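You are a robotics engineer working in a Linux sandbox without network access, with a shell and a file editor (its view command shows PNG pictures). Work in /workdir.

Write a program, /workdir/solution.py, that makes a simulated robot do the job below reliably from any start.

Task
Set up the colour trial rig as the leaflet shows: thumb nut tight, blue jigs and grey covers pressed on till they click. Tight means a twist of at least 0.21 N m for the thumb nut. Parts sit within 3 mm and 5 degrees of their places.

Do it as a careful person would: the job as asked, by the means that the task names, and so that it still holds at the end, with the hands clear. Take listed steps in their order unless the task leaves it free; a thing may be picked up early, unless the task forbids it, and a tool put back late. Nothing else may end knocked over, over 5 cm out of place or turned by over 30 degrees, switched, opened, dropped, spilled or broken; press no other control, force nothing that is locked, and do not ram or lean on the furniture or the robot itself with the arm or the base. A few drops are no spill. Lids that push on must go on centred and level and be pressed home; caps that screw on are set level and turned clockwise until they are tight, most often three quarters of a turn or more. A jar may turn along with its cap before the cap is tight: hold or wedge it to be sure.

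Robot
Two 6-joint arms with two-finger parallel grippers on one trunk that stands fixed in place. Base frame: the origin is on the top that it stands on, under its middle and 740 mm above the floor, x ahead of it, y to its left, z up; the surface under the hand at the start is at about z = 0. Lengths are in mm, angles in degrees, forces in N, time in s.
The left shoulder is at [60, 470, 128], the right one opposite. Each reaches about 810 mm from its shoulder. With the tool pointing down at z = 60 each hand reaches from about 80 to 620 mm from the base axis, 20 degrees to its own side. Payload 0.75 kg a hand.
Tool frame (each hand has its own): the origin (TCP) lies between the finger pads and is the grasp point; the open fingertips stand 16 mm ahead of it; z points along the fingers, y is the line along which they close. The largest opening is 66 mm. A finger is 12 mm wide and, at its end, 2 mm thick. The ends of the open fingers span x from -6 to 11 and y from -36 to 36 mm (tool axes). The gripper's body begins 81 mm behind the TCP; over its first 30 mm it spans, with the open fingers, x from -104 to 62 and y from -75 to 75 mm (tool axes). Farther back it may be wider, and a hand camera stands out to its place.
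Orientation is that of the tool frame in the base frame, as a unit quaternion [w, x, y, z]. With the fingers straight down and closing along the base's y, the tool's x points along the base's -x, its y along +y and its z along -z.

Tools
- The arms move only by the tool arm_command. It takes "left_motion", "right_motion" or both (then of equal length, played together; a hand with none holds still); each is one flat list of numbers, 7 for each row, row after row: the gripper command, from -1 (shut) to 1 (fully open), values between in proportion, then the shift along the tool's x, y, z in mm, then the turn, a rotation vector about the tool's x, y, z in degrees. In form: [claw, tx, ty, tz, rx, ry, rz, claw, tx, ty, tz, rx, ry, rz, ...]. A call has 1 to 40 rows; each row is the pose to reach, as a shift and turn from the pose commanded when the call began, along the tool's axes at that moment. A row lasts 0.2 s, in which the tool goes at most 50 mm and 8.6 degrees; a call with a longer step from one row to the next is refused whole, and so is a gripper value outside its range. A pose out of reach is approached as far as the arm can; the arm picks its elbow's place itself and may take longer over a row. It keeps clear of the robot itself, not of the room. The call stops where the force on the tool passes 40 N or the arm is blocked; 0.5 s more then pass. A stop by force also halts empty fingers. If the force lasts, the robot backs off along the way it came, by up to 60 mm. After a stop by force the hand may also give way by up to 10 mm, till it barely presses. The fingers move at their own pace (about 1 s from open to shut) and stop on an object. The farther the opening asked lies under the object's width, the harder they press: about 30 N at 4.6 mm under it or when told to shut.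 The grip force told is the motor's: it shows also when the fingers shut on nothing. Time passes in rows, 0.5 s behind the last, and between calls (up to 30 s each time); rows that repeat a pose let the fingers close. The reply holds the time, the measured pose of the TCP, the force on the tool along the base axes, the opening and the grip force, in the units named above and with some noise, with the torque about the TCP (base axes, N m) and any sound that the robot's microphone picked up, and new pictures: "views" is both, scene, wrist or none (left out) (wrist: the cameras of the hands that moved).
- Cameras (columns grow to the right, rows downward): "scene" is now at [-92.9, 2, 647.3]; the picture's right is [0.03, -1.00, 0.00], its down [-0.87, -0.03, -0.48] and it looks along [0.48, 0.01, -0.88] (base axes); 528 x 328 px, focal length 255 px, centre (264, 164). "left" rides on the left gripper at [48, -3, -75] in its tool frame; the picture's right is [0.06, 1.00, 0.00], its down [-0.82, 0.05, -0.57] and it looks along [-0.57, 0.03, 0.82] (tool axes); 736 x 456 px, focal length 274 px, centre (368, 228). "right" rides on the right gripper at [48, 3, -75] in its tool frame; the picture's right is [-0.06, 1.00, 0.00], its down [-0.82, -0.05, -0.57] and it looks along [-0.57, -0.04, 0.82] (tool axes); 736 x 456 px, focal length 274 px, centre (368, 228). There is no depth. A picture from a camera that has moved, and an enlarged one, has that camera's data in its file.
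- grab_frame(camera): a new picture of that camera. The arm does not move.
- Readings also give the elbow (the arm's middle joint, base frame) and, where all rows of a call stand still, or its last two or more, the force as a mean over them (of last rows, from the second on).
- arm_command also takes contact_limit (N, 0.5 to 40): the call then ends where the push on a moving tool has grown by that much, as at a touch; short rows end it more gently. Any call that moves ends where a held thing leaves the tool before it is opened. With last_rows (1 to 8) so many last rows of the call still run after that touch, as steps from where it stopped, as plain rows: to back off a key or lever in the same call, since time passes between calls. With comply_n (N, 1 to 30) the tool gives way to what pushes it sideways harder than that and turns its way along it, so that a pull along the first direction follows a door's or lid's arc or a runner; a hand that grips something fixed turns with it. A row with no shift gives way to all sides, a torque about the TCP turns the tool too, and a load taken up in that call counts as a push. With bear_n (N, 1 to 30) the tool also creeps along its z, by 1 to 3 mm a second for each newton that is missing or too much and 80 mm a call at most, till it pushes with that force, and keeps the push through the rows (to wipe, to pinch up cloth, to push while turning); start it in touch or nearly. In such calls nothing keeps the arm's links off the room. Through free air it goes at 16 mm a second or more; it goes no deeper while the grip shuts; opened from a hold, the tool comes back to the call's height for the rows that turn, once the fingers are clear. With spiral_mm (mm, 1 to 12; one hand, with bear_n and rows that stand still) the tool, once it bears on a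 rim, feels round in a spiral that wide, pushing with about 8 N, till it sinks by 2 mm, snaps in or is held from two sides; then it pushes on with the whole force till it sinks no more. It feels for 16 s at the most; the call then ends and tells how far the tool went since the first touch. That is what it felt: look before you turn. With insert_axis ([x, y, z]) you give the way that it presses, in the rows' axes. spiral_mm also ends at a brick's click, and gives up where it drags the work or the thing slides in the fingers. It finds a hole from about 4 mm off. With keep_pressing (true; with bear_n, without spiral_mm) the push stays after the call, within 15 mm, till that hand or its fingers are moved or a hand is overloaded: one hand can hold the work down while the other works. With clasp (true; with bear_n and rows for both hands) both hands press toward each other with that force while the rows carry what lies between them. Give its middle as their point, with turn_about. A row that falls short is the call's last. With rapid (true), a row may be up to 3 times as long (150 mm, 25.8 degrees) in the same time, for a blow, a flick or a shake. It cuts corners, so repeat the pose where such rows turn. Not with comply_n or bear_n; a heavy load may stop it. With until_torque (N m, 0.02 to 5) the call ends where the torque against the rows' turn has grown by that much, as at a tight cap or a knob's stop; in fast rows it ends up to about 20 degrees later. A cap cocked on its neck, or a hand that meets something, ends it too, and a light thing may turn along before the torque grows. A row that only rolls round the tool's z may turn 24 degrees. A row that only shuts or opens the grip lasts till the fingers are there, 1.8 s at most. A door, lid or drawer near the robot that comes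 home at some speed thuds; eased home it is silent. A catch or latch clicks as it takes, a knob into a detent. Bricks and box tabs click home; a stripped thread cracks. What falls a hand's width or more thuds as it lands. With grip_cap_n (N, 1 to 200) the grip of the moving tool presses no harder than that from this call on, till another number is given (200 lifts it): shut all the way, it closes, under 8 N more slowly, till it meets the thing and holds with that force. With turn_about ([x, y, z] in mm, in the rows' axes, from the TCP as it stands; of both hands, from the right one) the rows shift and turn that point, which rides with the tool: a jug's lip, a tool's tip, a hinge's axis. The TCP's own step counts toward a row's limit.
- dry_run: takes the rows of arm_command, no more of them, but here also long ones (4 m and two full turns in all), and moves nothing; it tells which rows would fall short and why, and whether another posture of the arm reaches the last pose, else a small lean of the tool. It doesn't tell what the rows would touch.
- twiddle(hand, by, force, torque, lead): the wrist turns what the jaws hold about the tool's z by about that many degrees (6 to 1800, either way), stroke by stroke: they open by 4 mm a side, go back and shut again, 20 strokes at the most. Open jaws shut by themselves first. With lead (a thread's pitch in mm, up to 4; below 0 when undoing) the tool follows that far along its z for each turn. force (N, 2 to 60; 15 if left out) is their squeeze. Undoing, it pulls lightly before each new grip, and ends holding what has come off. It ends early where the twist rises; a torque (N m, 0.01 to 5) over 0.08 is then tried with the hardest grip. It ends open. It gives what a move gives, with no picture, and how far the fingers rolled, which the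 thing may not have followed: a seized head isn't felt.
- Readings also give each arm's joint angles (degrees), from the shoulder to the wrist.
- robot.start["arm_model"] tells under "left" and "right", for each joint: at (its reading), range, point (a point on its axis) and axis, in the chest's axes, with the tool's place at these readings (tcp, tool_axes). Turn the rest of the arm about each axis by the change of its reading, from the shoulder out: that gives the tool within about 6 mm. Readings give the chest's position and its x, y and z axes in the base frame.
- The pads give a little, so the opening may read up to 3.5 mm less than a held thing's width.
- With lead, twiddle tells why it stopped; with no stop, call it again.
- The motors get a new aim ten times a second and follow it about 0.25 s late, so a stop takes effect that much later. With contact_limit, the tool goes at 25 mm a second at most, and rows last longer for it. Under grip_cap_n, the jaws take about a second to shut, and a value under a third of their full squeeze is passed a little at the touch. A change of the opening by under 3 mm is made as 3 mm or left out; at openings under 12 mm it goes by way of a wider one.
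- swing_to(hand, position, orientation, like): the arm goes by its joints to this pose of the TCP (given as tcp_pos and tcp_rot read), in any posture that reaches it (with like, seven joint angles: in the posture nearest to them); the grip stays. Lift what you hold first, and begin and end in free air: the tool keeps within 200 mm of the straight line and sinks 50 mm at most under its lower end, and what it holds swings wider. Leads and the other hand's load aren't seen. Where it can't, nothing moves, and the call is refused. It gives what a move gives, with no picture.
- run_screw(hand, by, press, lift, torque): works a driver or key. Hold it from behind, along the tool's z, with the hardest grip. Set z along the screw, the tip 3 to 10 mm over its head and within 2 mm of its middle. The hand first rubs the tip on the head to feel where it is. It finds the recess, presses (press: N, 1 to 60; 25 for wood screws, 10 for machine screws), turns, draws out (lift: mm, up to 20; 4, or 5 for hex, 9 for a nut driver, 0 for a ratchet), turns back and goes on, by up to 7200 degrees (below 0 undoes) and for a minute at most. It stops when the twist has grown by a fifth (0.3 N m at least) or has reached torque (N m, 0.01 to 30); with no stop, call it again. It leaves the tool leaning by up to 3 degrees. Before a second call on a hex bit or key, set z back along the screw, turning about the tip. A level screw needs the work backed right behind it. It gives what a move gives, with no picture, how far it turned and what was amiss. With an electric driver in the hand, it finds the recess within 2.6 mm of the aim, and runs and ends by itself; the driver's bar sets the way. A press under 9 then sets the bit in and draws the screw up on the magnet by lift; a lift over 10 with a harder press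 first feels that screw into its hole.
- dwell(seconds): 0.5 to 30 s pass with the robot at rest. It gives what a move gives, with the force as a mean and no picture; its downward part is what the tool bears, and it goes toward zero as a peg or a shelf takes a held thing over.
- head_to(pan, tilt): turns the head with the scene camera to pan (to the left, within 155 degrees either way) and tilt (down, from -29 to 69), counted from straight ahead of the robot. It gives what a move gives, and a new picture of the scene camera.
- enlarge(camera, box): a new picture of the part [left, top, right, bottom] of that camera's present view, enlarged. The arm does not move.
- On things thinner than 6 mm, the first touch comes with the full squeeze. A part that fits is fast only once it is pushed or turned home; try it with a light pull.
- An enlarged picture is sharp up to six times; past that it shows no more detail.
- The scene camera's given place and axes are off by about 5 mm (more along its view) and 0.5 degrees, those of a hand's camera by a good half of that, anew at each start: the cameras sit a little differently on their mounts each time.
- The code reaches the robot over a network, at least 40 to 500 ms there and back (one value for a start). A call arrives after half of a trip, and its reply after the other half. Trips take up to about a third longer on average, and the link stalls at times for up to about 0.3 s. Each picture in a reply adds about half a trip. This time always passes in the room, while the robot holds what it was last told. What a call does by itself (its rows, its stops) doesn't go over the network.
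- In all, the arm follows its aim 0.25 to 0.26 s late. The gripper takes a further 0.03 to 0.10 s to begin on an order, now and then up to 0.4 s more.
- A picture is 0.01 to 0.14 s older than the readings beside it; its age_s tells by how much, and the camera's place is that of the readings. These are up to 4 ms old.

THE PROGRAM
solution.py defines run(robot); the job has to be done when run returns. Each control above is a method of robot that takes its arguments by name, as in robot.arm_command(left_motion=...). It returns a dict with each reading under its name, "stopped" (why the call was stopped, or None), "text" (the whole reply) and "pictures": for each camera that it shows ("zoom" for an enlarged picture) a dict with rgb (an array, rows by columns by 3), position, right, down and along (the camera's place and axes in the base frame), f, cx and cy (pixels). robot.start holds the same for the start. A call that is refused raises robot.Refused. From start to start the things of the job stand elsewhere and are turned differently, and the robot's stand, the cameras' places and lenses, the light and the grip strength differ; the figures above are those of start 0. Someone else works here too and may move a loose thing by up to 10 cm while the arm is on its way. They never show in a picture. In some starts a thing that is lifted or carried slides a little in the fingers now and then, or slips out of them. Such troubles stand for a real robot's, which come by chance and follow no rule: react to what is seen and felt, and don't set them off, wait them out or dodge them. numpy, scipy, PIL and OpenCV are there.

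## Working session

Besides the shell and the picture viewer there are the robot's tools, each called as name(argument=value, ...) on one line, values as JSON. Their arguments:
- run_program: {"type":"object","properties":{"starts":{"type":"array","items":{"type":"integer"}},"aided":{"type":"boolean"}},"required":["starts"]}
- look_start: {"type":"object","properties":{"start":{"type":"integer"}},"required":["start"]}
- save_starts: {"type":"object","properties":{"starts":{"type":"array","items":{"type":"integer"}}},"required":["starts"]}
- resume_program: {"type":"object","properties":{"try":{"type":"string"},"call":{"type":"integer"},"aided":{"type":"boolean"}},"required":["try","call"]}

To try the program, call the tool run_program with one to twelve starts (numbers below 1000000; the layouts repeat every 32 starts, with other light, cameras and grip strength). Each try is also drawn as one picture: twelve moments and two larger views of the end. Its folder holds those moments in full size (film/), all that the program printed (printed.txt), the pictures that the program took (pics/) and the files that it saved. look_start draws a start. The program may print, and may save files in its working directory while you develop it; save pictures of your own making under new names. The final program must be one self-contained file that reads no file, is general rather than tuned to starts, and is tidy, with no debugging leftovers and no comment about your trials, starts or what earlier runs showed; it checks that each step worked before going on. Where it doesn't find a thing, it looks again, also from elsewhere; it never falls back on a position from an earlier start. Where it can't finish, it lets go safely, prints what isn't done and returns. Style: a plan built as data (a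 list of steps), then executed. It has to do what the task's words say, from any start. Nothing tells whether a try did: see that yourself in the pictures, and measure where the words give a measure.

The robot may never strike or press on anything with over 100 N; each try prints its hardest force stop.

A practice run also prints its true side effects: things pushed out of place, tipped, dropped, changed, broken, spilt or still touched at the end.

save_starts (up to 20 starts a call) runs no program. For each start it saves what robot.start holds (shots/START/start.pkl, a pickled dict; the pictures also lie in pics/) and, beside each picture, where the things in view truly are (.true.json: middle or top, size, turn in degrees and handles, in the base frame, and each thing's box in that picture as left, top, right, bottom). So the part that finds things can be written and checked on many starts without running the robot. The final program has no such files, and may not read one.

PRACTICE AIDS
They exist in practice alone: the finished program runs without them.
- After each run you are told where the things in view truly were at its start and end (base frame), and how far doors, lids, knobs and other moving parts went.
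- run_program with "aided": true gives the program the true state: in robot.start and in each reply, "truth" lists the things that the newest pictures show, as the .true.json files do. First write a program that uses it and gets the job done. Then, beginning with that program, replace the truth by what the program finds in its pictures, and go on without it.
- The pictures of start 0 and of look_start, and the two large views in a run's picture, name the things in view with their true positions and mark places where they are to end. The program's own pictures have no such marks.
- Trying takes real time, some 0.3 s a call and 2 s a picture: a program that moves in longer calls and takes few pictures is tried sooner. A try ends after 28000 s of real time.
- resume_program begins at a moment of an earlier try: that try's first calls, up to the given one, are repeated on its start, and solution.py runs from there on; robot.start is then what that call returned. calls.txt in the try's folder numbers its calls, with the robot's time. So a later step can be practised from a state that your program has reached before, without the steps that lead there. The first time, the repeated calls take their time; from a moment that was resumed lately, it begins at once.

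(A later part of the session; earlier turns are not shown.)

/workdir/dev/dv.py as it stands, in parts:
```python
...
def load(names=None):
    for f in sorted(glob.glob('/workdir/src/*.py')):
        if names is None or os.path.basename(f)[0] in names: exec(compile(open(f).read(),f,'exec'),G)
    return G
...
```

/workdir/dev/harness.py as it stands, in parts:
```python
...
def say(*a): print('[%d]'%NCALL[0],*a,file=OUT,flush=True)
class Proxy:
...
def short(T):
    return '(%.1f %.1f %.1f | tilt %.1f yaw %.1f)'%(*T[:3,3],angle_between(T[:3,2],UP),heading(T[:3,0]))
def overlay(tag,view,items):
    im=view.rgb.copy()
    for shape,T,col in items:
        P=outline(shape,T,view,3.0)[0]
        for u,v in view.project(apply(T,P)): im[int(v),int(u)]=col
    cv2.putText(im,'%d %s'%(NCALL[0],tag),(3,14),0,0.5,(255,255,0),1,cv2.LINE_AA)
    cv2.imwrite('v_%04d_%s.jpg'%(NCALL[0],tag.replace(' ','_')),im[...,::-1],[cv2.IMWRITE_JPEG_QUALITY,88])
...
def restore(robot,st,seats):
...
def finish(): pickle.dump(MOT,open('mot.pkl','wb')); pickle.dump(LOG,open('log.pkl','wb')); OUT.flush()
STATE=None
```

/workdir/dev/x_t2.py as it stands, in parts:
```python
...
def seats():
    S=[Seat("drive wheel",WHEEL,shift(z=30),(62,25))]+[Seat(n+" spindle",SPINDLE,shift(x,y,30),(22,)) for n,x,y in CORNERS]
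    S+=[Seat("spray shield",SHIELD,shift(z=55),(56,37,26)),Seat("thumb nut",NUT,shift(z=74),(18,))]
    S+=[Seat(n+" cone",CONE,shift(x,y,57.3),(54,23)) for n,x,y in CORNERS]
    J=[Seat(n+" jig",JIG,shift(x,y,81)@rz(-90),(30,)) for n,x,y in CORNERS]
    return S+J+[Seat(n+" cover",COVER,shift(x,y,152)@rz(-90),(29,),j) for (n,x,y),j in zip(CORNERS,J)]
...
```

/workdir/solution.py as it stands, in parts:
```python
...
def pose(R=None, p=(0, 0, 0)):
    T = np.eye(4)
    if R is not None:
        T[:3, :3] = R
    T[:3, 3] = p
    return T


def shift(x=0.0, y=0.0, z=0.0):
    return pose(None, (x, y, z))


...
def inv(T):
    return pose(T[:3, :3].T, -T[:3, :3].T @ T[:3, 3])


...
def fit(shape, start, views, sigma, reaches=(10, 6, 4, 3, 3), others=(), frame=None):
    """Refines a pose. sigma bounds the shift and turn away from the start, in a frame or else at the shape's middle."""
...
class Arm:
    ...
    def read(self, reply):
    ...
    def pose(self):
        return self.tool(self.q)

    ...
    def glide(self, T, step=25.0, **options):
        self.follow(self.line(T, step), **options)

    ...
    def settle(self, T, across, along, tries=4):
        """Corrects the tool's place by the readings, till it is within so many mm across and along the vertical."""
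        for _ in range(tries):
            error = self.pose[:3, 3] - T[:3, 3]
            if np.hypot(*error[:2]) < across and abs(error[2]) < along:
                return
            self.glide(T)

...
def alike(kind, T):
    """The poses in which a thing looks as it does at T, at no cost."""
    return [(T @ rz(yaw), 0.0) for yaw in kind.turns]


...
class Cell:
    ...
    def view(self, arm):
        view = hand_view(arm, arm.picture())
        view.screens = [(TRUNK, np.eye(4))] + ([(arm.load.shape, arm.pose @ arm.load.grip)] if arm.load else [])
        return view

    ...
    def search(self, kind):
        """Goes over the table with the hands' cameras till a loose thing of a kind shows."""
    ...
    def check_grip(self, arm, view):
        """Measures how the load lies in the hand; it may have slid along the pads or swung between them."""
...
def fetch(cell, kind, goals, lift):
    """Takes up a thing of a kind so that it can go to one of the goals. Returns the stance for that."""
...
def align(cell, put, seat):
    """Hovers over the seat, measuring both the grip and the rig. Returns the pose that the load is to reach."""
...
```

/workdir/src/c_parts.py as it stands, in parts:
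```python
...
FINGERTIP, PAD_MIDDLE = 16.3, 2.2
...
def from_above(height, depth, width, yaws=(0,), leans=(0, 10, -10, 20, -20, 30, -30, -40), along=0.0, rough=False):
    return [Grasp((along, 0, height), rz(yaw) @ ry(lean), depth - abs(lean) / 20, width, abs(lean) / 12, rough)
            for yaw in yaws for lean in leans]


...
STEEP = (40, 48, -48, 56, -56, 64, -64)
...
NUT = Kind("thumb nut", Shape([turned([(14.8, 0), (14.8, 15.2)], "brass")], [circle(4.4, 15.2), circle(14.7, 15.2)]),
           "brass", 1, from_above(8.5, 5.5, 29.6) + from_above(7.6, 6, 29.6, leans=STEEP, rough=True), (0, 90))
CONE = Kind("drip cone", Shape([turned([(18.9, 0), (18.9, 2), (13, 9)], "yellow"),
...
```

```bash
cd /workdir && cat dev/harness.py dev/x_t2.py dev/build.py dev/plan.py dev/dv.py dev/mont.py dev/top.py
```

```text
import pickle,os,time,base64,zlib,sys,re,traceback
np.set_printoptions(precision=2,suppress=True,linewidth=190)
LOG=[]; OUT=open('trace.txt','w'); NCALL=[0]; T00=time.process_time()
def say(*a): print('[%d]'%NCALL[0],*a,file=OUT,flush=True)
class Proxy:
    def __init__(s,r): s.r=r; s.start=r.start; s.Refused=r.Refused; s.truth={}
    def __getattr__(s,n):
        f=getattr(s.r,n)
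        def g(**k):
            NCALL[0]+=1; o=f(**k)
            extra={x:o[x] for x in o if not(x.startswith(('left','right','chest','head')) or x in('text','pictures','clock','stopped','truth','taken','stops so far'))}
            if o.get('stopped') or extra or 'out of reach' in o['text']: say('   !!',n,o.get('stopped'),extra,'OOR' if 'out of reach' in o['text'] else '')
            if n in('twiddle',) or re.search('click|thud|sound|crack',o['text']): say('   TEXT',' | '.join(l for l in o['text'].split('\n') if not l.startswith(('left_','right_','chest','head ','truth')))[:600])
            if o.get('truth'): TRUTH[:]=o['truth']
            return o
        return g
TRUTH=[]
def short(T):
    return '(%.1f %.1f %.1f | tilt %.1f yaw %.1f)'%(*T[:3,3],angle_between(T[:3,2],UP),heading(T[:3,0]))
def overlay(tag,view,items):
    im=view.rgb.copy()
    for shape,T,col in items:
        P=outline(shape,T,view,3.0)[0]
        for u,v in view.project(apply(T,P)): im[int(v),int(u)]=col
    cv2.putText(im,'%d %s'%(NCALL[0],tag),(3,14),0,0.5,(255,255,0),1,cv2.LINE_AA)
    cv2.imwrite('v_%04d_%s.jpg'%(NCALL[0],tag.replace(' ','_')),im[...,::-1],[cv2.IMWRITE_JPEG_QUALITY,88])
def wrapm(cls,name):
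    def deco(h):
        f=getattr(cls,name); setattr(cls,name,lambda s,*a,**k:h(f,s,*a,**k))
    return deco
def wrapf(name):
    def deco(h):
        if name in globals(): f=globals()[name]; globals()[name]=lambda *a,**k:h(f,*a,**k)
    return deco
@wrapm(Arm,'follow')
def _(f,s,path,*a,**k):
    try: f(s,path,*a,**k)
    finally:
        G=s.tool(path[-1]); P=s.pose; e=to_twist(inv(G)@P)
        say('  %s n=%d to'%(s.name[0],len(path)),G[:3,3].round(1),'err',(P[:3,3]-G[:3,3]).round(1),'%.1fdeg'%np.linalg.norm(e[3:]),'F',s.force.round(0),'w %.1f'%s.width,k.get('push',''))
MOT=[]
@wrapm(Arm,'send')
def _(f,s,aims,*a,**k):
    c=s.command; j=s.joints; r=False
    try: f(s,aims,*a,**k); r=True
    finally: MOT.append(dict(call=NCALL[0],arm=s.name,step=inv(c)@aims[-1],j0=j,j=s.joints,ok=r,stand=s.stand,force=s.force,n=len(aims),load=s.load and s.load.thing.kind.name,clock=s.reply['clock']))
@wrapm(Arm,'learn')
def _(f,s,goal,lead,travel):
    MOT[-1].update(goal=goal-s.offsets,lead=lead,travel=travel); f(s,goal,lead,travel)
@wrapm(Arm,'set_opening')
def _(f,s,o,*a,**k):
    P=s.pose; r=f(s,o,*a,**k); say('  open %.1f -> %.1f  %.0fN moved'%(o,s.width,s.squeeze),(s.pose[:3,3]-P[:3,3]).round(1)); return r
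def listing(s): return [(t.kind.name,t.T,t.seat and t.seat.name,t.merit,t.seen_close) for t in s.things]
@wrapm(Cell,'view')
def _(f,s,arm):
    v=f(s,arm); LOG.append(dict(call=NCALL[0],arm=arm.name,jpg=cv2.imencode('.png',v.rgb)[1],T=v.T,f=v.f,c=v.c,tool=arm.pose,width=arm.width,load=arm.load and (arm.load.thing.kind.name,arm.load.grip),things=listing(s),truth=list(TRUTH),upset=[k.name for k in s.upset])); return v
@wrapm(Cell,'take_stock')
def _(f,s,view,centre=None,radius=np.inf):
    before={t:t.middle for t in s.things}; t0=time.process_time(); r=f(s,view,centre,radius)
    L=[t for t in s.loose() if centre is None or t not in before or np.linalg.norm(t.middle-centre)<radius]
    say(' stock %.1fs'%(time.process_time()-t0),'; '.join('%s %.2f %s t%.0f %s'%(t.kind.name.split()[-1],t.merit,t.middle.round().astype(int),angle_between(t.T[:3,2],UP),'d%.1f'%np.linalg.norm(t.middle-before[t]) if t in before else 'NEW') for t in L),*['GONE '+t.kind.name for t in before if t not in s.things])
    overlay('stock',view,[(t.shape,t.T,(0,255,0) if t.merit else (255,0,0)) for t in L])
    if centre is None: LOG.append(dict(call=NCALL[0],arm='scene',jpg=cv2.imencode('.jpg',view.rgb,[cv2.IMWRITE_JPEG_QUALITY,97])[1],T=view.T,f=view.f,c=view.c,things=listing(s),upset=[k.name for k in s.upset]))
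    return r
@wrapm(Cell,'refit')
def _(f,s,thing,view,*a,**k):
    F=f(s,thing,view,*a,**k); say(' refit',thing.kind.name,'%.2f n=%d'%(F.support,F.count),short(F.T),'moved',(apply(F.T,thing.shape.centre)-thing.middle).round(1)); overlay('refit',view,[(thing.shape,F.T,(0,255,0))]); return F
@wrapm(Cell,'check_grip')
def _(f,s,arm,view,*a,**k):
    g=arm.load.grip; F=f(s,arm,view,*a,**k); say(' grip %.2f n=%d'%(F.support,F.count),'change',to_twist(arm.load.grip@inv(g)).round(1)); sc,view.screens=view.screens,[]; overlay('grip',view,[(arm.load.shape,F.T,(0,255,0))]); view.screens=sc; return F
@wrapm(Cell,'drift')
def _(f,s,view,*a,**k):
    D=f(s,view,*a,**k); say(' drift',to_twist(inv(s.rig.T)@D@s.rig.T).round(2)); return D
@wrapf('next_move')
def _(f,*a,**k):
    t0=time.process_time(); m=f(*a,**k); say('MOVE %.1fs'%(time.process_time()-t0),m.thing.kind.name,m.thing.middle.round(),m.pick.arm.name,'final' if m.final else 'to %s'%short(m.put.place),'cost %.1f grasp %d'%(m.cost,m.thing.kind.grasps.index(m.pick.grasp)),'open',m.pick.opening,m.put.opening,m.pick.empty.round(0),m.put.loaded.round(0)); return m
@wrapf('inspect')
def _(f,cell,seat,*a,**k):
    r=f(cell,seat,*a,**k); say('INSPECT',seat.name,r[0].round(1)); return r
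KINDS={k.name:k for k in list(globals().values()) if isinstance(k,Kind)}
def snapshot(cell,tag,extra=None):
    st=dict(call=NCALL[0],arms=[{k:v for k,v in a.__dict__.items() if k not in('robot','reply','load')} for a in cell.arms],things=listing(cell),clutter=cell.clutter.astype('f2'),at=cell.at_work and cell.at_work.name,upset=[k.name for k in cell.upset],scene_error=cell.scene_error,extra=extra)
    pickle.dump(st,open('state_%04d_%s.pkl'%(NCALL[0],tag.replace(' ','_')),'wb')); say('== state',tag,'cpu %.0f'%(time.process_time()-T00))
def restore(robot,st,seats):
    cell=Cell.__new__(Cell); cell.robot=robot; cell.arms=[]; cell.sightings=[]; cell.scene=None
    for d in st['arms']: a=Arm.__new__(Arm); a.__dict__.update(d); a.robot=robot; a.load=None; cell.arms.append(a)
    cell.things=[]
    for n,T,seat,merit,close in st['things']:
        t=Thing(KINDS[n],T,merit); t.seen_close=close; cell.things.append(t)
        if seat: t.seat=next(x for x in seats if x.name==seat); t.seat.thing=t
    cell.rig=next(t for t in cell.things if t.kind is BASE); cell.clutter=st['clutter'].astype(float); cell.at_work=next((a for a in cell.arms if a.name==st['at']),None); NCALL[0]=st['call']
    cell.upset={KINDS[n] for n in st['upset']}; cell.scene_error=st['scene_error']
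    return cell
def finish(): pickle.dump(MOT,open('mot.pkl','wb')); pickle.dump(LOG,open('log.pkl','wb')); OUT.flush()
STATE=None
CORNERS=[("far left",42.43,42.43),("near left",-42.43,42.43),("far right",42.43,-42.43),("near right",-42.43,-42.43)]
def seats():
    S=[Seat("drive wheel",WHEEL,shift(z=30),(62,25))]+[Seat(n+" spindle",SPINDLE,shift(x,y,30),(22,)) for n,x,y in CORNERS]
    S+=[Seat("spray shield",SHIELD,shift(z=55),(56,37,26)),Seat("thumb nut",NUT,shift(z=74),(18,))]
    S+=[Seat(n+" cone",CONE,shift(x,y,57.3),(54,23)) for n,x,y in CORNERS]
    J=[Seat(n+" jig",JIG,shift(x,y,81)@rz(-90),(30,)) for n,x,y in CORNERS]
    return S+J+[Seat(n+" cover",COVER,shift(x,y,152)@rz(-90),(29,),j) for (n,x,y),j in zip(CORNERS,J)]
def run(robot):
    robot=Proxy(robot); S=seats()
    try:
        if STATE: cell=restore(robot,STATE,S)
        else:
            cell=Cell(robot)
            for a in cell.arms: a.sweep([cell.parking(a)])
            cell.survey()
            for a in cell.arms[::-1]: cell.calibrate(a); say(a.offsets,a.stand,short(cell.rig.T))
            cell.park(); cell.align_scene(); say('scene',to_twist(cell.scene_error),len(cell.clutter))
            snapshot(cell,'cal')
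        for s in S[:6]:
            for k in range(4):
                if s.thing: break
                try: put_on(cell,s); snapshot(cell,s.name)
                except Trouble as e: say('TROUBLE',e); print(s.name,e); make_safe(cell); cell.survey()
    except Exception as e: traceback.print_exc(file=sys.stdout)
    finish()
import sys,glob,os
# build.py LETTERS [extra.py ...] -> solution.py
letters=sys.argv[1]
parts=[open(f).read() for f in sorted(glob.glob('/workdir/src/*.py')) if letters=='all' or os.path.basename(f)[0] in letters]
parts+=[open(f).read() for f in sys.argv[2:]]
s=''.join(p.rstrip('\n')+'\n\n\n' for p in parts).rstrip('\n')+'\n'
compile(s,'solution.py','exec'); open('/workdir/solution.py','w').write(s); print(len(s.split('\n')),'lines')
# offline planning check with perfect execution
import os,pickle,time,sys; os.chdir('/tmp'); L=list(map(int,sys.argv[1:]))
exec(open('/workdir/solution.py').read())
class Rb: start=pickle.load(open('/workdir/shots/0/start.pkl','rb'))
LAYS=pickle.load(open('/workdir/dev/layouts17.pkl','rb'))
for n in L or LAYS:
    cell=Cell(Rb); cell.things=[Thing(KINDS[k],T,1) for k,T in LAYS[n]]; cell.rig=next(t for t in cell.things if t.kind is BASE); out=[]; t0=time.time()
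    for a in cell.arms: a.joints=cell.parking(a)
    for t in hemmed_in(cell,seats()):
        m=clearing(cell,[t]); out.append('HEM-%s%s'%(t.kind.name.split()[-1],'' if m else '-FAIL'))
        if m: t.T=m.put.place; lie=t.kind.lie(t.T); level=min((rx(lie)@rz(yaw) for yaw in t.kind.turns),key=lambda R:angle_between(R[2,:3],t.T[2,:3])); t.T=about(t.middle,swing(t.T[:3,:3]@level[2,:3],UP))@t.T; t.T=shift(z=-apply(t.T,t.shape.points)[:,2].min())@t.T
    for seat in seats():
        kind,goal=seat.kind,cell.rig.T@seat.T
        goals=[(goal@rz(yaw),abs(yaw)/180) for yaw in range(-180,180,15)] if kind is JIG else alike(kind,goal)
        try:
            for k in range(6):
                t1=time.time(); m=next_move(cell,kind,goals,seat.catches[0]); t=m.thing; a=m.pick.arm; dt=time.time()-t1
                route(a,m.pick.empty,cell.obstacles(),m.pick.opening); a.joints=m.pick.loaded; a.load=Load(t,inv(m.pick.grasp.T)); route(a,m.put.loaded,cell.obstacles(),m.pick.grasp.width); a.load=None; a.joints=m.put.empty
                out.append('%s%s%s:%d/%.0f%s'%('' if m.final else '~',t.kind.name.split()[-1][:3],a.name[0].upper(),t.kind.grasps.index(m.pick.grasp),m.cost,'[%.0fs]'%dt if dt>5 else ''))
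                if m.final: t.T=goal; t.seat=seat; seat.thing=t; break
                t.T=m.put.place; lie=t.kind.lie(t.T)
                level=min((rx(lie)@rz(yaw) for yaw in t.kind.turns),key=lambda R:angle_between(R[2,:3],t.T[2,:3]))
                t.T=about(t.middle,swing(t.T[:3,:3]@level[2,:3],UP))@t.T; t.T=shift(z=-apply(t.T,t.shape.points)[:,2].min())@t.T
            else: out.append('LOOP')
        except Trouble as e:
            out.append('FAIL(%s)'%e)
            for a in cell.arms: a.load=None
    print(n,'%.0fs'%(time.time()-t0),' '.join(out),flush=True)
import pickle,sys,glob,os,time
G={}
def load(names=None):
    for f in sorted(glob.glob('/workdir/src/*.py')):
        if names is None or os.path.basename(f)[0] in names: exec(compile(open(f).read(),f,'exec'),G)
    return G
def draw(view,shape,T,im=None,col=(0,255,0),k=1,others=()):
    cv2=G['cv2']; np=G['np']
    if im is None: im=cv2.resize(view.rgb,None,fx=k,fy=k,interpolation=cv2.INTER_CUBIC)
    P,n,a,b=G['outline'](shape,T,view,3.0/k,others)
    for u,v in view.project(G['apply'](T,P))*k: im[int(v),int(u)]=col
    return im
def sheet(ims,cols,out='/tmp/m1.png',scale=1.0):
    cv2=G['cv2']; np=G['np']
    h=max(i.shape[0] for i in ims); w=max(i.shape[1] for i in ims)
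    M=np.zeros((h*((len(ims)+cols-1)//cols),w*cols,3),'u1')
    for k,i in enumerate(ims): M[(k//cols)*h:(k//cols)*h+i.shape[0],(k%cols)*w:(k%cols)*w+i.shape[1]]=i
    if scale!=1: M=cv2.resize(M,None,fx=scale,fy=scale,interpolation=cv2.INTER_AREA)
    cv2.imwrite(out,M[...,::-1])
def text(im,s,at=(3,14),col=(255,255,0)):
    G['cv2'].putText(im,s,at,0,0.45,col,1,G['cv2'].LINE_AA); return im
def plot(series,w=520,h=300,title=''):
    """series: list of (x,y,colour,join)"""
    cv2=G['cv2']; np=G['np']; im=np.full((h,w,3),255,'u1')
    X=np.concatenate([s[0] for s in series]); Y=np.concatenate([s[1] for s in series]); x0,x1,y0,y1=X.min(),X.max(),Y.min(),Y.max()
    f=lambda x,y:(int(30+(x-x0)/(x1-x0+1e-9)*(w-40)),int(h-15-(y-y0)/(y1-y0+1e-9)*(h-35)))
    if y0<0<y1: cv2.line(im,f(x0,0),f(x1,0),(200,200,200))
    for x,y,c,j in series:
        P=[f(a,b) for a,b in zip(x,y)]
        for p in P: cv2.circle(im,p,2,c,-1)
        if j:
            for p,q in zip(P,P[1:]): cv2.line(im,p,q,c,1,cv2.LINE_AA)
    text(im,f'{title} x {x0:.2f}..{x1:.2f} y {y0:.2f}..{y1:.2f}',col=(0,0,0)); return im
import sys
from PIL import Image, ImageDraw
def mont(files,out,cols=2,rot=False,scale=1.0):
    ims=[Image.open(f).convert('RGB') for f in files]
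    if rot: ims=[i.rotate(180) for i in ims]
    if scale!=1: ims=[i.resize((int(i.width*scale),int(i.height*scale)),Image.LANCZOS) for i in ims]
    w=max(i.width for i in ims); h=max(i.height for i in ims)
    rows=(len(ims)+cols-1)//cols
    M=Image.new('RGB',(w*cols,h*rows))
    d=ImageDraw.Draw(M)
    for k,i in enumerate(ims):
        M.paste(i,((k%cols)*w,(k//cols)*h)); d.text(((k%cols)*w+3,(k//cols)*h+3),files[k].split('/')[-1],fill=(255,255,0))
    M.save(out)
if __name__=='__main__':
    import argparse
    a=argparse.ArgumentParser(); a.add_argument('files',nargs='+'); a.add_argument('-o',default='/tmp/m.png'); a.add_argument('-c',type=int,default=2); a.add_argument('-r',action='store_true'); a.add_argument('-s',type=float,default=1.0)
    a=a.parse_args(); mont(a.files,a.o,a.c,a.r,a.s)
import os,pickle,time,sys; os.chdir('/tmp'); L=list(map(int,sys.argv[1:]))
exec(open('/workdir/solution.py').read())
class Rb: start=pickle.load(open('/workdir/shots/0/start.pkl','rb'))
LAYS=pickle.load(open('/workdir/dev/layouts17.pkl','rb')); ims=[]
for n in L or LAYS:
    cell=Cell(Rb); cell.things=[Thing(KINDS[k],T,1) for k,T in LAYS[n]]; cell.rig=next(t for t in cell.things if t.kind is BASE)
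    im=np.full((330,420,3),255,'u1'); f=lambda P:np.c_[(cell.rig.T[1,3]+240-P[:,1])*.58,(620-P[:,0])*.58].astype(np.int32)
    fixed=Obstacles([TRUNK.cloud]+[t.cloud for t in cell.things if not t.loose])
    for s in TRUNK.solids: cv2.polylines(im,[cv2.convexHull(f(s.points))],True,(90,90,90))
    for t in cell.things:
        col=(0,0,0)
        if t.loose:
            ok=lambda O:any(best_stance(a,t,g,alike(t.kind,t.T),O) for g in t.kind.grasps for a in cell.arms)
            col=(0,150,0) if ok(cell.obstacles(t)) else (255,120,0) if ok(fixed) else (0,0,255)
        for i,s in enumerate(t.shape.solids):
            H=cv2.convexHull(f(apply(t.T,s.points)))
            cv2.fillConvexPoly(im,H,col) if t.kind is COVER and i==0 else cv2.polylines(im,[H],True,col)
    cv2.putText(im,str(n),(3,16),0,.6,(0,0,0),2); im[0]=0; im[:,0]=0; ims.append(im)
while len(ims)%4: ims.append(im*0)
cv2.imwrite('/tmp/m1.png',np.vstack([np.hstack(ims[i:i+4]) for i in range(0,len(ims),4)]))
```

View /workdir/start0/pics/000_scene.png

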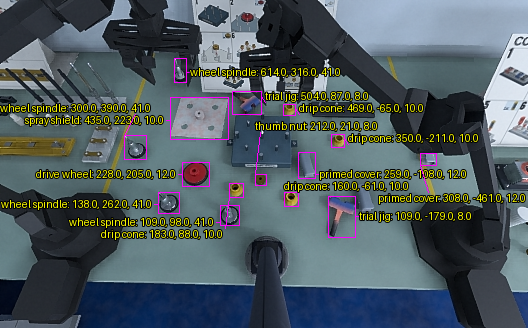

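```bash
cd /workdir && python3 dev/build.py all dev/harness.py dev/x_t2.py && ls runs | tail -5 && ls runs/020_start0 | head -30 && ls shots | head -50
```

```text
1992 lines
016_start21
017_start0
018_start0
019_start0
020_start0
calls.txt
film
film.png
log.pkl
mot.pkl
pics
printed.txt
solution.py
state_0040_cal.pkl
state_0064_wheel.pkl
trace.txt
v_0042_refit.jpg
v_0047_grip.jpg
v_0050_grip.jpg
v_0050_rig.jpg
v_0052_grip.jpg
v_0052_rig.jpg
v_0064_refit.jpg
v_0066_refit.jpg
0
1
10
11
12
13
14
15
16
17
18
19
2
20
21
3
32
33
34
35
36
37
38
39
4
5
6
64
65
66
67
68
69
7
70
71
8
9
```

run_program(starts=[0,1], aided=true)

```text
start 0: the program ran to its end; ended at 359 s after 176 calls; force stops 0; side effects: none; picture: runs/021_start0/film.png
truly, at the start (base frame, mm): drive wheel middle [228.0, 205.0, 12.0], turned -20.0 degrees; spray shield middle [435.0, 223.0, 10.0], turned -2.0 degrees; wheel spindle middle [300.0, 390.0, 41.0], turned 118.0 degrees; drip cone middle [469.0, -65.0, 10.0], turned -49.0 degrees; wheel spindle middle [138.0, 262.0, 41.0], turned -170.0 degrees; drip cone middle [160.0, -61.0, 10.0], turned 20.0 degrees; wheel spindle middle [109.0, 98.0, 41.0], turned -74.0 degrees; drip cone middle [350.0, -211.0, 10.0], turned 166.0 degrees; wheel spindle middle [614.0, 316.0, 41.0], turned 70.0 degrees; drip cone middle [183.0, 88.0, 10.0], turned -50.0 degrees; thumb nut middle [212.0, 21.0, 8.0], turned 163.0 degrees; trial jig middle [504.0, 87.0, 8.0], turned -43.0 degrees; primed cover middle [259.0, -108.0, 12.0], turned -170.0 degrees; trial jig middle [513.0, -449.0, 8.0], turned 133.0 degrees; primed cover middle [308.0, -461.0, 12.0], turned 0.0 degrees; trial jig middle [109.0, -179.0, 8.0], turned 68.0 degrees
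truly, at the end (base frame, mm): spray shield middle [338.0, 20.0, 65.0], turned 0.0 degrees; wheel spindle middle [380.0, 63.0, 71.0], turned 89.0 degrees; drip cone middle [469.0, -65.0, 10.0], turned -49.0 degrees; wheel spindle middle [296.0, -23.0, 71.0], turned -155.0 degrees; drip cone middle [160.0, -61.0, 10.0], turned 20.0 degrees; wheel spindle middle [296.0, 62.0, 71.0], turned -59.0 degrees; drip cone middle [350.0, -211.0, 10.0], turned 166.0 degrees; wheel spindle middle [381.0, -22.0, 71.0], turned 24.0 degrees; drip cone middle [183.0, 88.0, 10.0], turned -50.0 degrees; thumb nut middle [212.0, 21.0, 8.0], turned 163.0 degrees; trial jig middle [504.0, 87.0, 8.0], turned -43.0 degrees; primed cover middle [259.0, -108.0, 12.0], turned -170.0 degrees; trial jig middle [513.0, -449.0, 8.0], turned 133.0 degrees; primed cover middle [308.0, -461.0, 12.0], turned 0.0 degrees; trial jig middle [109.0, -179.0, 8.0], turned 68.0 degrees; primed cover middle [164.0, -255.0, 12.0], turned -175.0 degrees

start 1: the program ran to its end; ended at 364 s after 194 calls; force stops 0; side effects: none; picture: runs/021_start1/film.png
truly, at the start (base frame, mm): drive wheel middle [174.0, 94.0, 12.0], turned 66.0 degrees; spray shield middle [371.0, 256.0, 10.0], turned -13.0 degrees; wheel spindle middle [189.0, 417.0, 41.0], turned 73.0 degrees; drip cone middle [493.0, 71.0, 10.0], turned 10.0 degrees; wheel spindle middle [169.0, 296.0, 41.0], turned -95.0 degrees; drip cone middle [311.0, -317.0, 10.0], turned -45.0 degrees; wheel spindle middle [463.0, 424.0, 41.0], turned -96.0 degrees; drip cone middle [223.0, -73.0, 10.0], turned -78.0 degrees; wheel spindle middle [642.0, 338.0, 41.0], turned -106.0 degrees; drip cone middle [144.0, -311.0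, 10.0], turned 108.0 degrees; thumb nut middle [500.0, -63.0, 8.0], turned -51.0 degrees; trial jig middle [506.0, -385.0, 8.0], turned -86.0 degrees; primed cover middle [256.0, -426.0, 12.0], turned -41.0 degrees; trial jig middle [282.0, -154.0, 8.0], turned -161.0 degrees; primed cover middle [346.0, -444.0, 12.0], turned -136.0 degrees; trial jig middle [569.0, -308.0, 8.0], turned -64.0 degrees
truly, at the end (base frame, mm): spray shield middle [338.0, 20.0, 65.0], turned 0.0 degrees; wheel spindle middle [295.0, 63.0, 71.0], turned 27.0 degrees; wheel spindle middle [380.0, 63.0, 71.0], turned -81.0 degrees; drip cone middle [311.0, -317.0, 10.0], turned -45.0 degrees; wheel spindle middle [381.0, -23.0, 71.0], turned -172.0 degrees; drip cone middle [223.0, -73.0, 10.0], turned -78.0 degrees; wheel spindle middle [296.0, -23.0, 71.0], turned -151.0 degrees; drip cone middle [144.0, -311.0, 10.0], turned 108.0 degrees; thumb nut middle [500.0, -63.0, 8.0], turned -51.0 degrees; trial jig middle [506.0, -385.0, 8.0], turned -86.0 degrees; primed cover middle [256.0, -426.0, 12.0], turned -41.0 degrees; trial jig middle [282.0, -154.0, 8.0], turned -161.0 degrees; primed cover middle [346.0, -444.0, 12.0], turned -136.0 degrees; trial jig middle [569.0, -308.0, 8.0], turned -64.0 degrees; primed cover middle [333.0, -211.0, 12.0], turned 11.0 degrees; trial jig middle [449.0, -187.0, 14.0], turned -120.0 degrees
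```

```bash
cd /workdir && cat runs/021_start0/printed.txt runs/021_start1/printed.txt; grep -E "MOVE|INSPECT|TROUBLE|stock|state|!!|scene|drift|grip " runs/021_start0/trace.txt | cut -c1-220; echo; grep -E "MOVE|INSPECT|TROUBLE|state|!!|scene" runs/021_start1/trace.txt | cut -c1-220
```

```text
[4]    !! enlarge None {'4.00 times; it has an f, cx and cy of its own': ''} 
[5]    !! enlarge None {'4.00 times; it has an f, cx and cy of its own': ''} 
[6]    !! enlarge None {'4.00 times; it has an f, cx and cy of its own': ''} 
[7]    !! enlarge None {'4.00 times; it has an f, cx and cy of its own': ''} 
[8]    !! enlarge None {'4.00 times; it has an f, cx and cy of its own': ''} 
[9]    !! enlarge None {'4.00 times; it has an f, cx and cy of its own': ''} 
[10]    !! enlarge None {'4.00 times; it has an f, cx and cy of its own': ''} 
[11]    !! enlarge None {'4.00 times; it has an f, cx and cy of its own': ''} 
[12]    !! enlarge None {'4.00 times; it has an f, cx and cy of its own': ''} 
[13]    !! enlarge None {'4.00 times; it has an f, cx and cy of its own': ''} 
[14]    !! enlarge None {'4.00 times; it has an f, cx and cy of its own': ''} 
[15]    !! enlarge None {'4.00 times; it has an f, cx and cy of its own': ''} 
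[15]  stock 7.5s cone 0.98 [ 350 -209   10] t0 NEW; cone 0.96 [467 -63  10] t0 NEW; wheel 0.96 [225 204  12] t0 NEW; shield 0.93 [432 224   9] t1 NEW; jig 0.93 [ 110 -181    9] t87 NEW; jig 0.93 [500  89   9] t87 NEW; co
[53]  stock 7.4s cone 0.98 [ 347 -211   10] t0 NEW; cone 0.97 [467 -66  10] t0 NEW; wheel 0.96 [228 204  12] t0 NEW; jig 0.93 [503  85   9] t87 NEW; shield 0.94 [437 221   9] t0 NEW; jig 0.93 [ 108 -179    9] t88 NEW; co
[53] scene [-1.97  0.15 -0.09  0.05  0.25  0.8 ] 60755
[53] == state cal cpu 31
[53] MOVE 1.9s drive wheel [228. 204.  12.] left final cost 0.8 grasp 0 open 38 38 [ 57.  -2. 119.   0.  62.  -3.] [58. 38. 47.  0. 95. -2.]
[55]  stock 0.3s wheel 0.96 [229 205  12] t0 d1.1
[60]  grip 0.96 n=227 change [ 0.  -0.1  0.1 -0.2  0.1  0. ]
[63]  grip 0.94 n=226 change [ 0.   0.   0.   0.1 -0.3  0. ]
[63]  drift [-0.05  0.22 -0.23 -0.07 -0.03  0.03]
[65]  grip 0.95 n=226 change [ 0. -0. -0.  0. -0.  0.]
[65]  drift [-0.21 -0.16 -0.31 -0.05  0.01 -0.01]
[74]  drift [-0.48  0.21 -0.72 -0.   -0.13  0.04]
[74] INSPECT drive wheel [-0.2  0.4  0.5  0.7 -0.4 -0. ]
[74] == state drive wheel cpu 34
[74] MOVE 1.6s wheel spindle [302. 389.  40.] left final cost 0.0 grasp 0 open 32 32 [ 18. -13. 129.  -0.  64.   3.] [51. 35. 59.  0. 86.  6.]
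[76]  stock 0.3s spindle 0.83 [302 389  40] t0 d1.0
[81]  grip 0.94 n=152 change [-0.5  0.1 -0.1  0.2  0.4  0. ]
[84]  grip 0.84 n=152 change [ 0.2 -0.1  1.8  0.1 -0.3 -0. ]
[84]  drift [-0.07  0.08 -0.32 -0.13  0.01  0.21]
[86]  grip 0.95 n=149 change [ 0.1  0.   0.7 -0.1 -0.3 -0. ]
[86]  drift [ 0.02 -0.02  0.   -0.15 -0.05  0.19]
[93]  drift [-0.21  0.05 -0.13 -0.1  -0.13  0.11]
[93] INSPECT far left spindle [-0.  -0.1  0.9 -0.2 -0.2 -0. ]
[93] == state far left spindle cpu 37
[93] MOVE 1.6s wheel spindle [109.  98.  40.] left final cost 0.0 grasp 0 open 32 32 [ 82.   8. 105.  -0.  67.   7.] [60. 25. 77.  0. 79. -1.]
[95]  stock 0.3s cone 0.91 [183  88  10] t0 d0.6; spindle 0.77 [109  99  40] t0 d1.0
[100]  grip 0.93 n=158 change [ 0.5  0.1  0.2  0.1  0.5 -0. ]
[103]  grip 0.94 n=157 change [ 0.3 -0.1 -0.3 -0.1 -0.4 -0. ]
[103]  drift [-0.    0.51  0.44  0.04 -0.03 -0.06]
[105]  grip 0.90 n=157 change [ 0.1  0.   0.1  0.  -0.2 -0. ]
[105]  drift [-0.13  0.25  0.22 -0.01 -0.   -0.06]
[112]  drift [-0.16  0.25 -0.14  0.09 -0.02 -0.03]
[112] INSPECT near left spindle [ 0.3 -0.5 -0.2 -0.4 -0.2  0. ]
[112] == state near left spindle cpu 40
[112] MOVE 1.7s wheel spindle [615. 313.  40.] left final cost 1.7 grasp 4 open 32 32 [16. 29. 76. -0. 55.  1.] [56. 35. 62.  2. 64. -5.]
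[114]  stock 0.3s spindle 0.76 [615 312  40] t0 d1.3
[120]  grip 0.89 n=188 change [-0.8 -0.   0.9 -0.1 -0.7  0. ]
[123]  grip 0.93 n=188 change [-0.3  0.   0.2  0.   0.4 -0. ]
[123]  drift [-0.35  0.42 -0.13  0.04 -0.05 -0.22]
[125]  grip 0.90 n=187 change [ 0.   0.  -0.1 -0.  -0.   0. ]
[125]  drift [-0.57  0.66  0.08  0.09 -0.12 -0.26]
[132]  drift [-0.39  0.28 -0.22 -0.02  0.1   0.02]
[132] INSPECT far right spindle [ 0.4 -0.1 -0.   0.  -0.2  0. ]
[132] == state far right spindle cpu 43
[132] MOVE 1.4s wheel spindle [139. 261.  40.] left final cost 0.9 grasp 2 open 32 32 [ 67. -30. 143.   1.  57.  -8.] [64. 33. 63. -0. 74.  4.]
[134]  stock 0.2s spindle 0.72 [140 262  40] t0 d1.4
[139]  grip 0.95 n=173 change [-0.3  0.1 -0.8  0.3  0.1 -0. ]
[142]  grip 0.90 n=174 change [ 0.1 -0.  -0.1 -0.  -0.2  0. ]
[142]  drift [-0.58  0.25 -0.12 -0.01 -0.26  0.03]
[144]  grip 0.90 n=174 change [-0. -0.  0. -0.  0.  0.]
[144]  drift [-0.12  0.19 -0.    0.13 -0.34 -0.05]
[152]  drift [-0.44  0.56 -0.3  -0.03 -0.07  0.03]
[152] INSPECT near right spindle [ 0.3 -0.3 -0.1 -0.3 -0.3  0. ]
[152] == state near right spindle cpu 45
[152] MOVE 1.7s spray shield [437. 221.   9.] left final cost 1.3 grasp 24 open 41.8 41.8 [ 33.  23.  86.   0.  71. -15.] [58. 38. 47.  0. 95. 13.]
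[154]  stock 1.2s shield 0.92 [437 220   9] t0 d0.7; jig 0.79 [504  85   9] t87 d1.2
[159]  grip 0.97 n=415 change [-0.3 -0.  -0.8  0.2  0.2  0.3]
[162]  grip 0.94 n=412 change [ 0.  -0.2  0.1 -0.  -0.   5.4]
[162]  drift [ 0.  0.  0.  0. -0. -0.]
[164]  grip 0.91 n=412 change [-0.  -0.   0.  -0.   0.   0.1]
[164]  drift [ 0.  0.  0.  0. -0. -0.]
[176]  drift [ 0.36 -0.5  -0.38 -0.15 -0.14 -0.1 ]
[176] INSPECT spray shield [ 0.  -0.1  0.5  0.1 -0.1 -0. ]
[176] == state spray shield cpu 49

[4]    !! enlarge None {'4.00 times; it has an f, cx and cy of its own': ''} 
[5]    !! enlarge None {'4.00 times; it has an f, cx and cy of its own': ''} 
[6]    !! enlarge None {'4.00 times; it has an f, cx and cy of its own': ''} 
[7]    !! enlarge None {'4.00 times; it has an f, cx and cy of its own': ''} 
[8]    !! enlarge None {'4.00 times; it has an f, cx and cy of its own': ''} 
[9]    !! enlarge None {'4.00 times; it has an f, cx and cy of its own': ''} 
[10]    !! enlarge None {'4.00 times; it has an f, cx and cy of its own': ''} 
[11]    !! enlarge None {'4.00 times; it has an f, cx and cy of its own': ''} 
[12]    !! enlarge None {'4.00 times; it has an f, cx and cy of its own': ''} 
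[13]    !! enlarge None {'4.00 times; it has an f, cx and cy of its own': ''} 
[14]    !! enlarge None {'4.00 times; it has an f, cx and cy of its own': ''} 
[15]    !! enlarge None {'4.00 times; it has an f, cx and cy of its own': ''} 
[53] scene [-1.03  0.58 -2.47 -0.23  0.14  0.3 ] 56634
[53] == state cal cpu 28
[53] MOVE 0.3s drive wheel [172.  92.  12.] left final cost 0.8 grasp 2 open 38 38 [ 74.   4. 113.  -0.  53.  -1.] [59. 29. 64. -0. 77. -2.]
[79] INSPECT drive wheel [-0.   0.3  0.2  0.5 -0.3 -0. ]
[79] == state drive wheel cpu 30
[79] MOVE 0.5s wheel spindle [169. 297.  41.] left final cost 0.0 grasp 0 open 32 32 [ 58. -24. 139.  -0.  65.  -2.] [52. 36. 58. -0. 86.  7.]
[101] INSPECT far left spindle [-0.1  0.2  0.4  0.  -0.2  0. ]
[101] == state far left spindle cpu 31
[101] MOVE 0.3s wheel spindle [192. 419.  41.] left final cost 0.1 grasp 0 open 32 32 [ 21. -39. 148.  -0.  71.   6.] [61. 25. 76. -1. 79. -0.]
[120] INSPECT near left spindle [-0.2  0.2  0.3 -0.3 -0.1 -0. ]
[120] == state near left spindle cpu 33
[120] MOVE 0.6s wheel spindle [470. 423.  41.] left final cost 2.1 grasp 4 open 32 32 [ 12.   1. 117. -13.  45.  35.] [57. 35. 61.  1. 64. -4.]
[141] INSPECT far right spindle [ 0.3 -0.6 -0.1  0.1 -0.2  0. ]
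[141] == state far right spindle cpu 35
[141] MOVE 0.2s wheel spindle [651. 333.  41.] left final cost 2.8 grasp 6 open 32 32 [12. 27. 82.  2. 40. -4.] [66. 21. 88. -5. 41.  8.]
[166] INSPECT near right spindle [ 0.5 -0.9 -0.5 -0.2 -0.2  0. ]
[166] == state near right spindle cpu 36
[166] MOVE 0.5s spray shield [375. 254.  10.] left final cost 1.2 grasp 32 open 41.8 41.8 [ 35.  10. 106.  -1.  64.  -8.] [59. 39. 47. -0. 95. 28.]
[194] INSPECT spray shield [ 0.   0.   0.7  0.   0.1 -0. ]
[194] == state spray shield cpu 38
```

View /workdir/runs/021_start0/film.png

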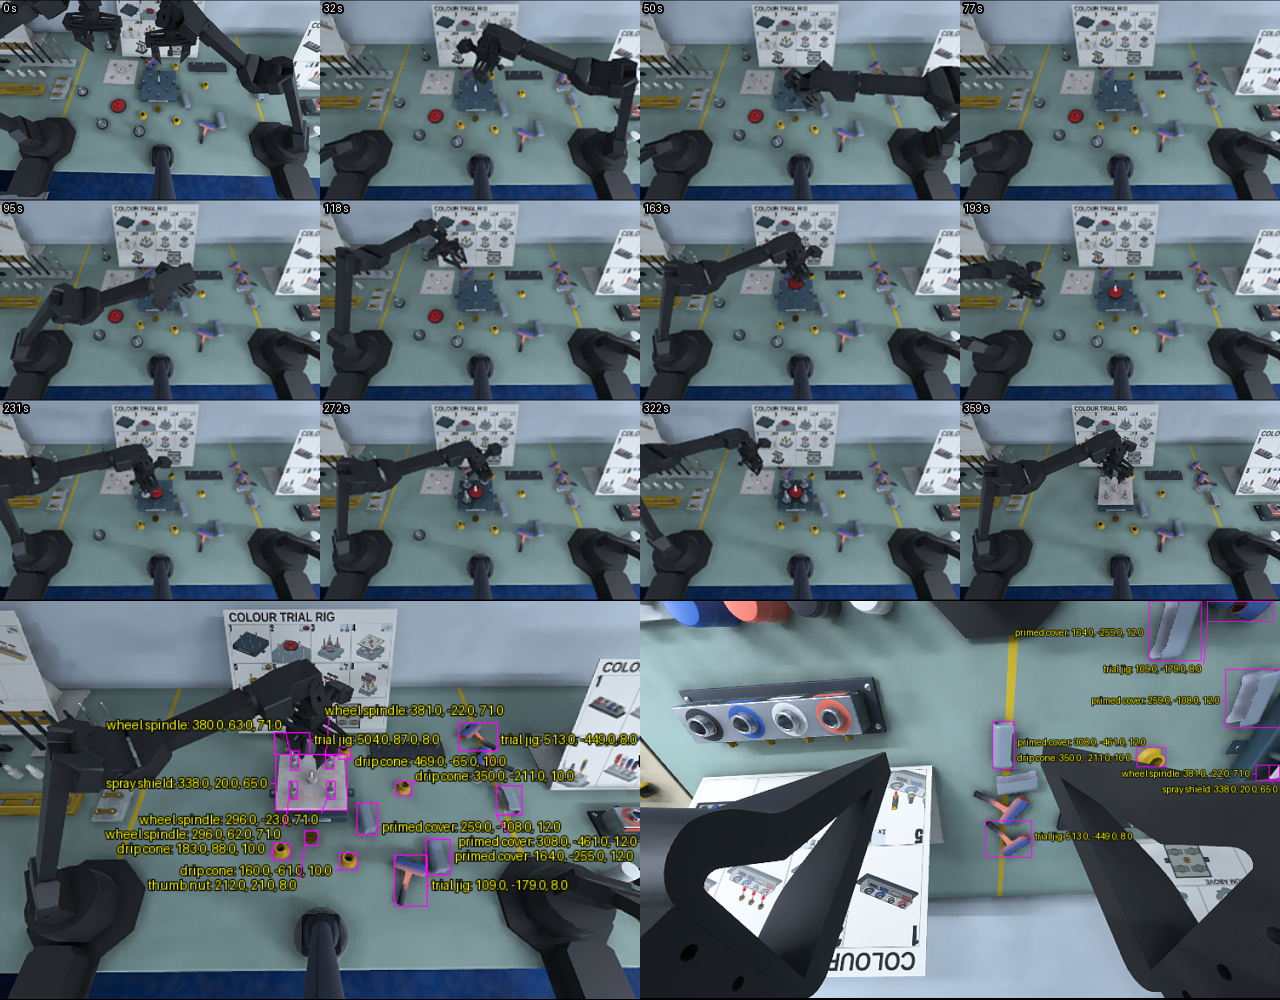

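```bash
cd /workdir && cat > dev/resume.py <<'E'
# resume.py RUN_DIR TAG extra.py  -> builds solution.py with the state embedded
import sys,glob,base64,zlib,subprocess,re
f=sorted(glob.glob('/workdir/runs/%s/state_*%s*.pkl'%(sys.argv[1],sys.argv[2])))[-1]
open('/tmp/st.py','w').write("STATE=pickle.loads(zlib.decompress(base64.b64decode(%r)))\n"%base64.b64encode(zlib.compress(open(f,'rb').read())).decode())
subprocess.run(['python3','/workdir/dev/build.py','all','/workdir/dev/harness.py','/tmp/st.py']+sys.argv[3:])
print(f,'call',int(re.search(r'state_(\d+)',f).group(1)))
E
python3 - <<'E'
import re
s=open('/workdir/src/c_parts.py').read()
s=s.replace('''"brass", 1, from_above(8.5, 5.5, 29.6) + from_above(7.6, 6, 29.6, leans=STEEP, rough=True), (0, 90))''',
'''"brass", 1, from_above(8.5, 5.5, 29.6, leans=[0], along=-PAD_MIDDLE)
           + from_above(7.6, 6, 29.6, leans=(15, -15, 30, -30) + STEEP, rough=True), (0, 90))''')
open('/workdir/src/c_parts.py','w').write(s)
s=open('/workdir/dev/harness.py').read()
s=s.replace("if o.get('stopped') or extra or","if n!='enlarge' and (o.get('stopped') or extra) or")
open('/workdir/dev/harness.py','w').write(s)
s=open('/workdir/dev/x_t2.py').read()
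open('/workdir/dev/x_seats.py','w').write(s[:s.index('def run')])
E
cat > dev/x_nut.py <<'E'
def run(robot):
    robot=Proxy(robot); S=seats()
    try:
        cell=restore(robot,STATE,S); seat=S[6]
        goal=cell.rig.T@seat.T
        put=fetch(cell,NUT,alike(NUT,goal),18); arm=put.arm
        place=align(cell,put,seat)
        above=lambda h: shift(z=h)@place@inv(arm.load.grip)
        arm.settle(above(21),0.5,2)
        for h in (18,16,14,12,10):
            arm.glide(above(h),3,free=False); say('H',h,short(arm.pose@arm.load.grip))
        cell.check_grip(arm,cell.view(arm))
        for k in range(5):
            r=robot.twiddle(hand=arm.name,by=1800,force=15,torque=0.3,lead=1.25); arm.read(r); say('tw',short(arm.pose),arm.width,arm.force,arm.moment,r['clock'])
            print(r['text'][:900] if k==0 else r['stopped'])
            v=cell.view(arm); v.screens=[]; F=fit(NUT.shape,shift(*goal[:2,3],(arm.pose@arm.load.grip)[2,3]),[v],(1,1,5,1,1,1),(12,8,6,4,3,3)); say('nut',F.support,short(F.T)); overlay('nut',v,[(NUT.shape,F.T,(0,255,0))])
            if 'rose' in r['text'] or r['stopped']: break
    except Exception as e: traceback.print_exc(file=sys.stdout)
    finish()
E
python3 dev/resume.py 021_start0 shield dev/x_seats.py dev/x_nut.py; tail -3 runs/021_start0/calls.txt | cut -c1-200
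```

```text
1999 lines
/workdir/runs/021_start0/state_0176_spray_shield.pkl call 176
174 356.4 s arm_command
175 358.7 s arm_command
176 358.9 s grab_frame
```

resume_program(try="021_start0", call=176, aided=true)

```text
start 0: the program ran to its end; ended at 489 s after 25 calls; force stops 0; side effects: none; picture: runs/022_start0/film.png
truly, at the start (base frame, mm): drive wheel middle [228.0, 205.0, 12.0], turned -20.0 degrees; spray shield middle [435.0, 223.0, 10.0], turned -2.0 degrees; wheel spindle middle [300.0, 390.0, 41.0], turned 118.0 degrees; drip cone middle [469.0, -65.0, 10.0], turned -49.0 degrees; wheel spindle middle [138.0, 262.0, 41.0], turned -170.0 degrees; drip cone middle [160.0, -61.0, 10.0], turned 20.0 degrees; wheel spindle middle [109.0, 98.0, 41.0], turned -74.0 degrees; drip cone middle [350.0, -211.0, 10.0], turned 166.0 degrees; wheel spindle middle [614.0, 316.0, 41.0], turned 70.0 degrees; drip cone middle [183.0, 88.0, 10.0], turned -50.0 degrees; thumb nut middle [212.0, 21.0, 8.0], turned 163.0 degrees; trial jig middle [504.0, 87.0, 8.0], turned -43.0 degrees; primed cover middle [259.0, -108.0, 12.0], turned -170.0 degrees; trial jig middle [513.0, -449.0, 8.0], turned 133.0 degrees; primed cover middle [308.0, -461.0, 12.0], turned 0.0 degrees; trial jig middle [109.0, -179.0, 8.0], turned 68.0 degrees
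truly, at the end (base frame, mm): spray shield middle [338.0, 20.0, 65.0], turned 0.0 degrees; wheel spindle middle [380.0, 63.0, 71.0], turned 89.0 degrees; drip cone middle [469.0, -65.0, 10.0], turned -49.0 degrees; wheel spindle middle [296.0, -23.0, 71.0], turned -155.0 degrees; drip cone middle [160.0, -61.0, 10.0], turned 20.0 degrees; wheel spindle middle [296.0, 62.0, 71.0], turned -59.0 degrees; drip cone middle [350.0, -211.0, 10.0], turned 166.0 degrees; wheel spindle middle [381.0, -22.0, 71.0], turned 24.0 degrees; drip cone middle [183.0, 88.0, 10.0], turned -50.0 degrees; thumb nut middle [338.0, 20.0, 89.0], turned 21.0 degrees; trial jig middle [504.0, 87.0, 8.0], turned -43.0 degrees; primed cover middle [259.0, -108.0, 12.0], turned -170.0 degrees; trial jig middle [513.0, -449.0, 8.0], turned 133.0 degrees; primed cover middle [308.0, -461.0, 12.0], turned 0.0 degrees; trial jig middle [109.0, -179.0, 8.0], turned 68.0 degrees; primed cover middle [164.0, -255.0, 12.0], turned -175.0 degrees
clock: 458.6
left_tcp_pos: [336.3, 27.2, 96.5]
left_tcp_rot: [-0.012, 0.931, -0.359, -0.063]
left_wrist_force: [3.5, -6.0, 0.9]
left_mean force: [3.94, -6.39, 0.68]
left_moment: [0.09, 0.1, 0.02]
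left_gripper_width: 45.8
left_grasp_force: 0.0
left_joint angles: [56.9, 42.0, 0.0, 51.1, 3.0, 93.4, -165.4]
left_elbow: [194.0, 265.0, 310.9]
right_tcp_pos: [204.0, -513.3, 299.0]
right_tcp_rot: [0.022, 0.019, 0.999, 0.022]
right_wrist_force: [0.5, 0.7, -0.1]
right_mean force: [-0.13, 0.03, -0.03]
right_moment: [0.0, 0.01, 0.02]
right_gripper_width: 66.0
right_grasp_force: 0.0
right_joint angles: [-21.1, -38.3, 0.0, 109.2, 3.4, 107.5, -17.9]
right_elbow: [-70.1, -420.0, 400.2]
chest position: [-0.0, 0.2, 128.0]
chest axes: [[1.0, 0.0, 0.0], [0.0, 1.0, 0.0], [0.0, 0.0, 1.0]]
head pan, tilt: [0.0, 58.1]
fingers rolled: 439.0
strokes: 8
the force on the tool changed by as much as was asked; the commanded pose is now the measured one
```

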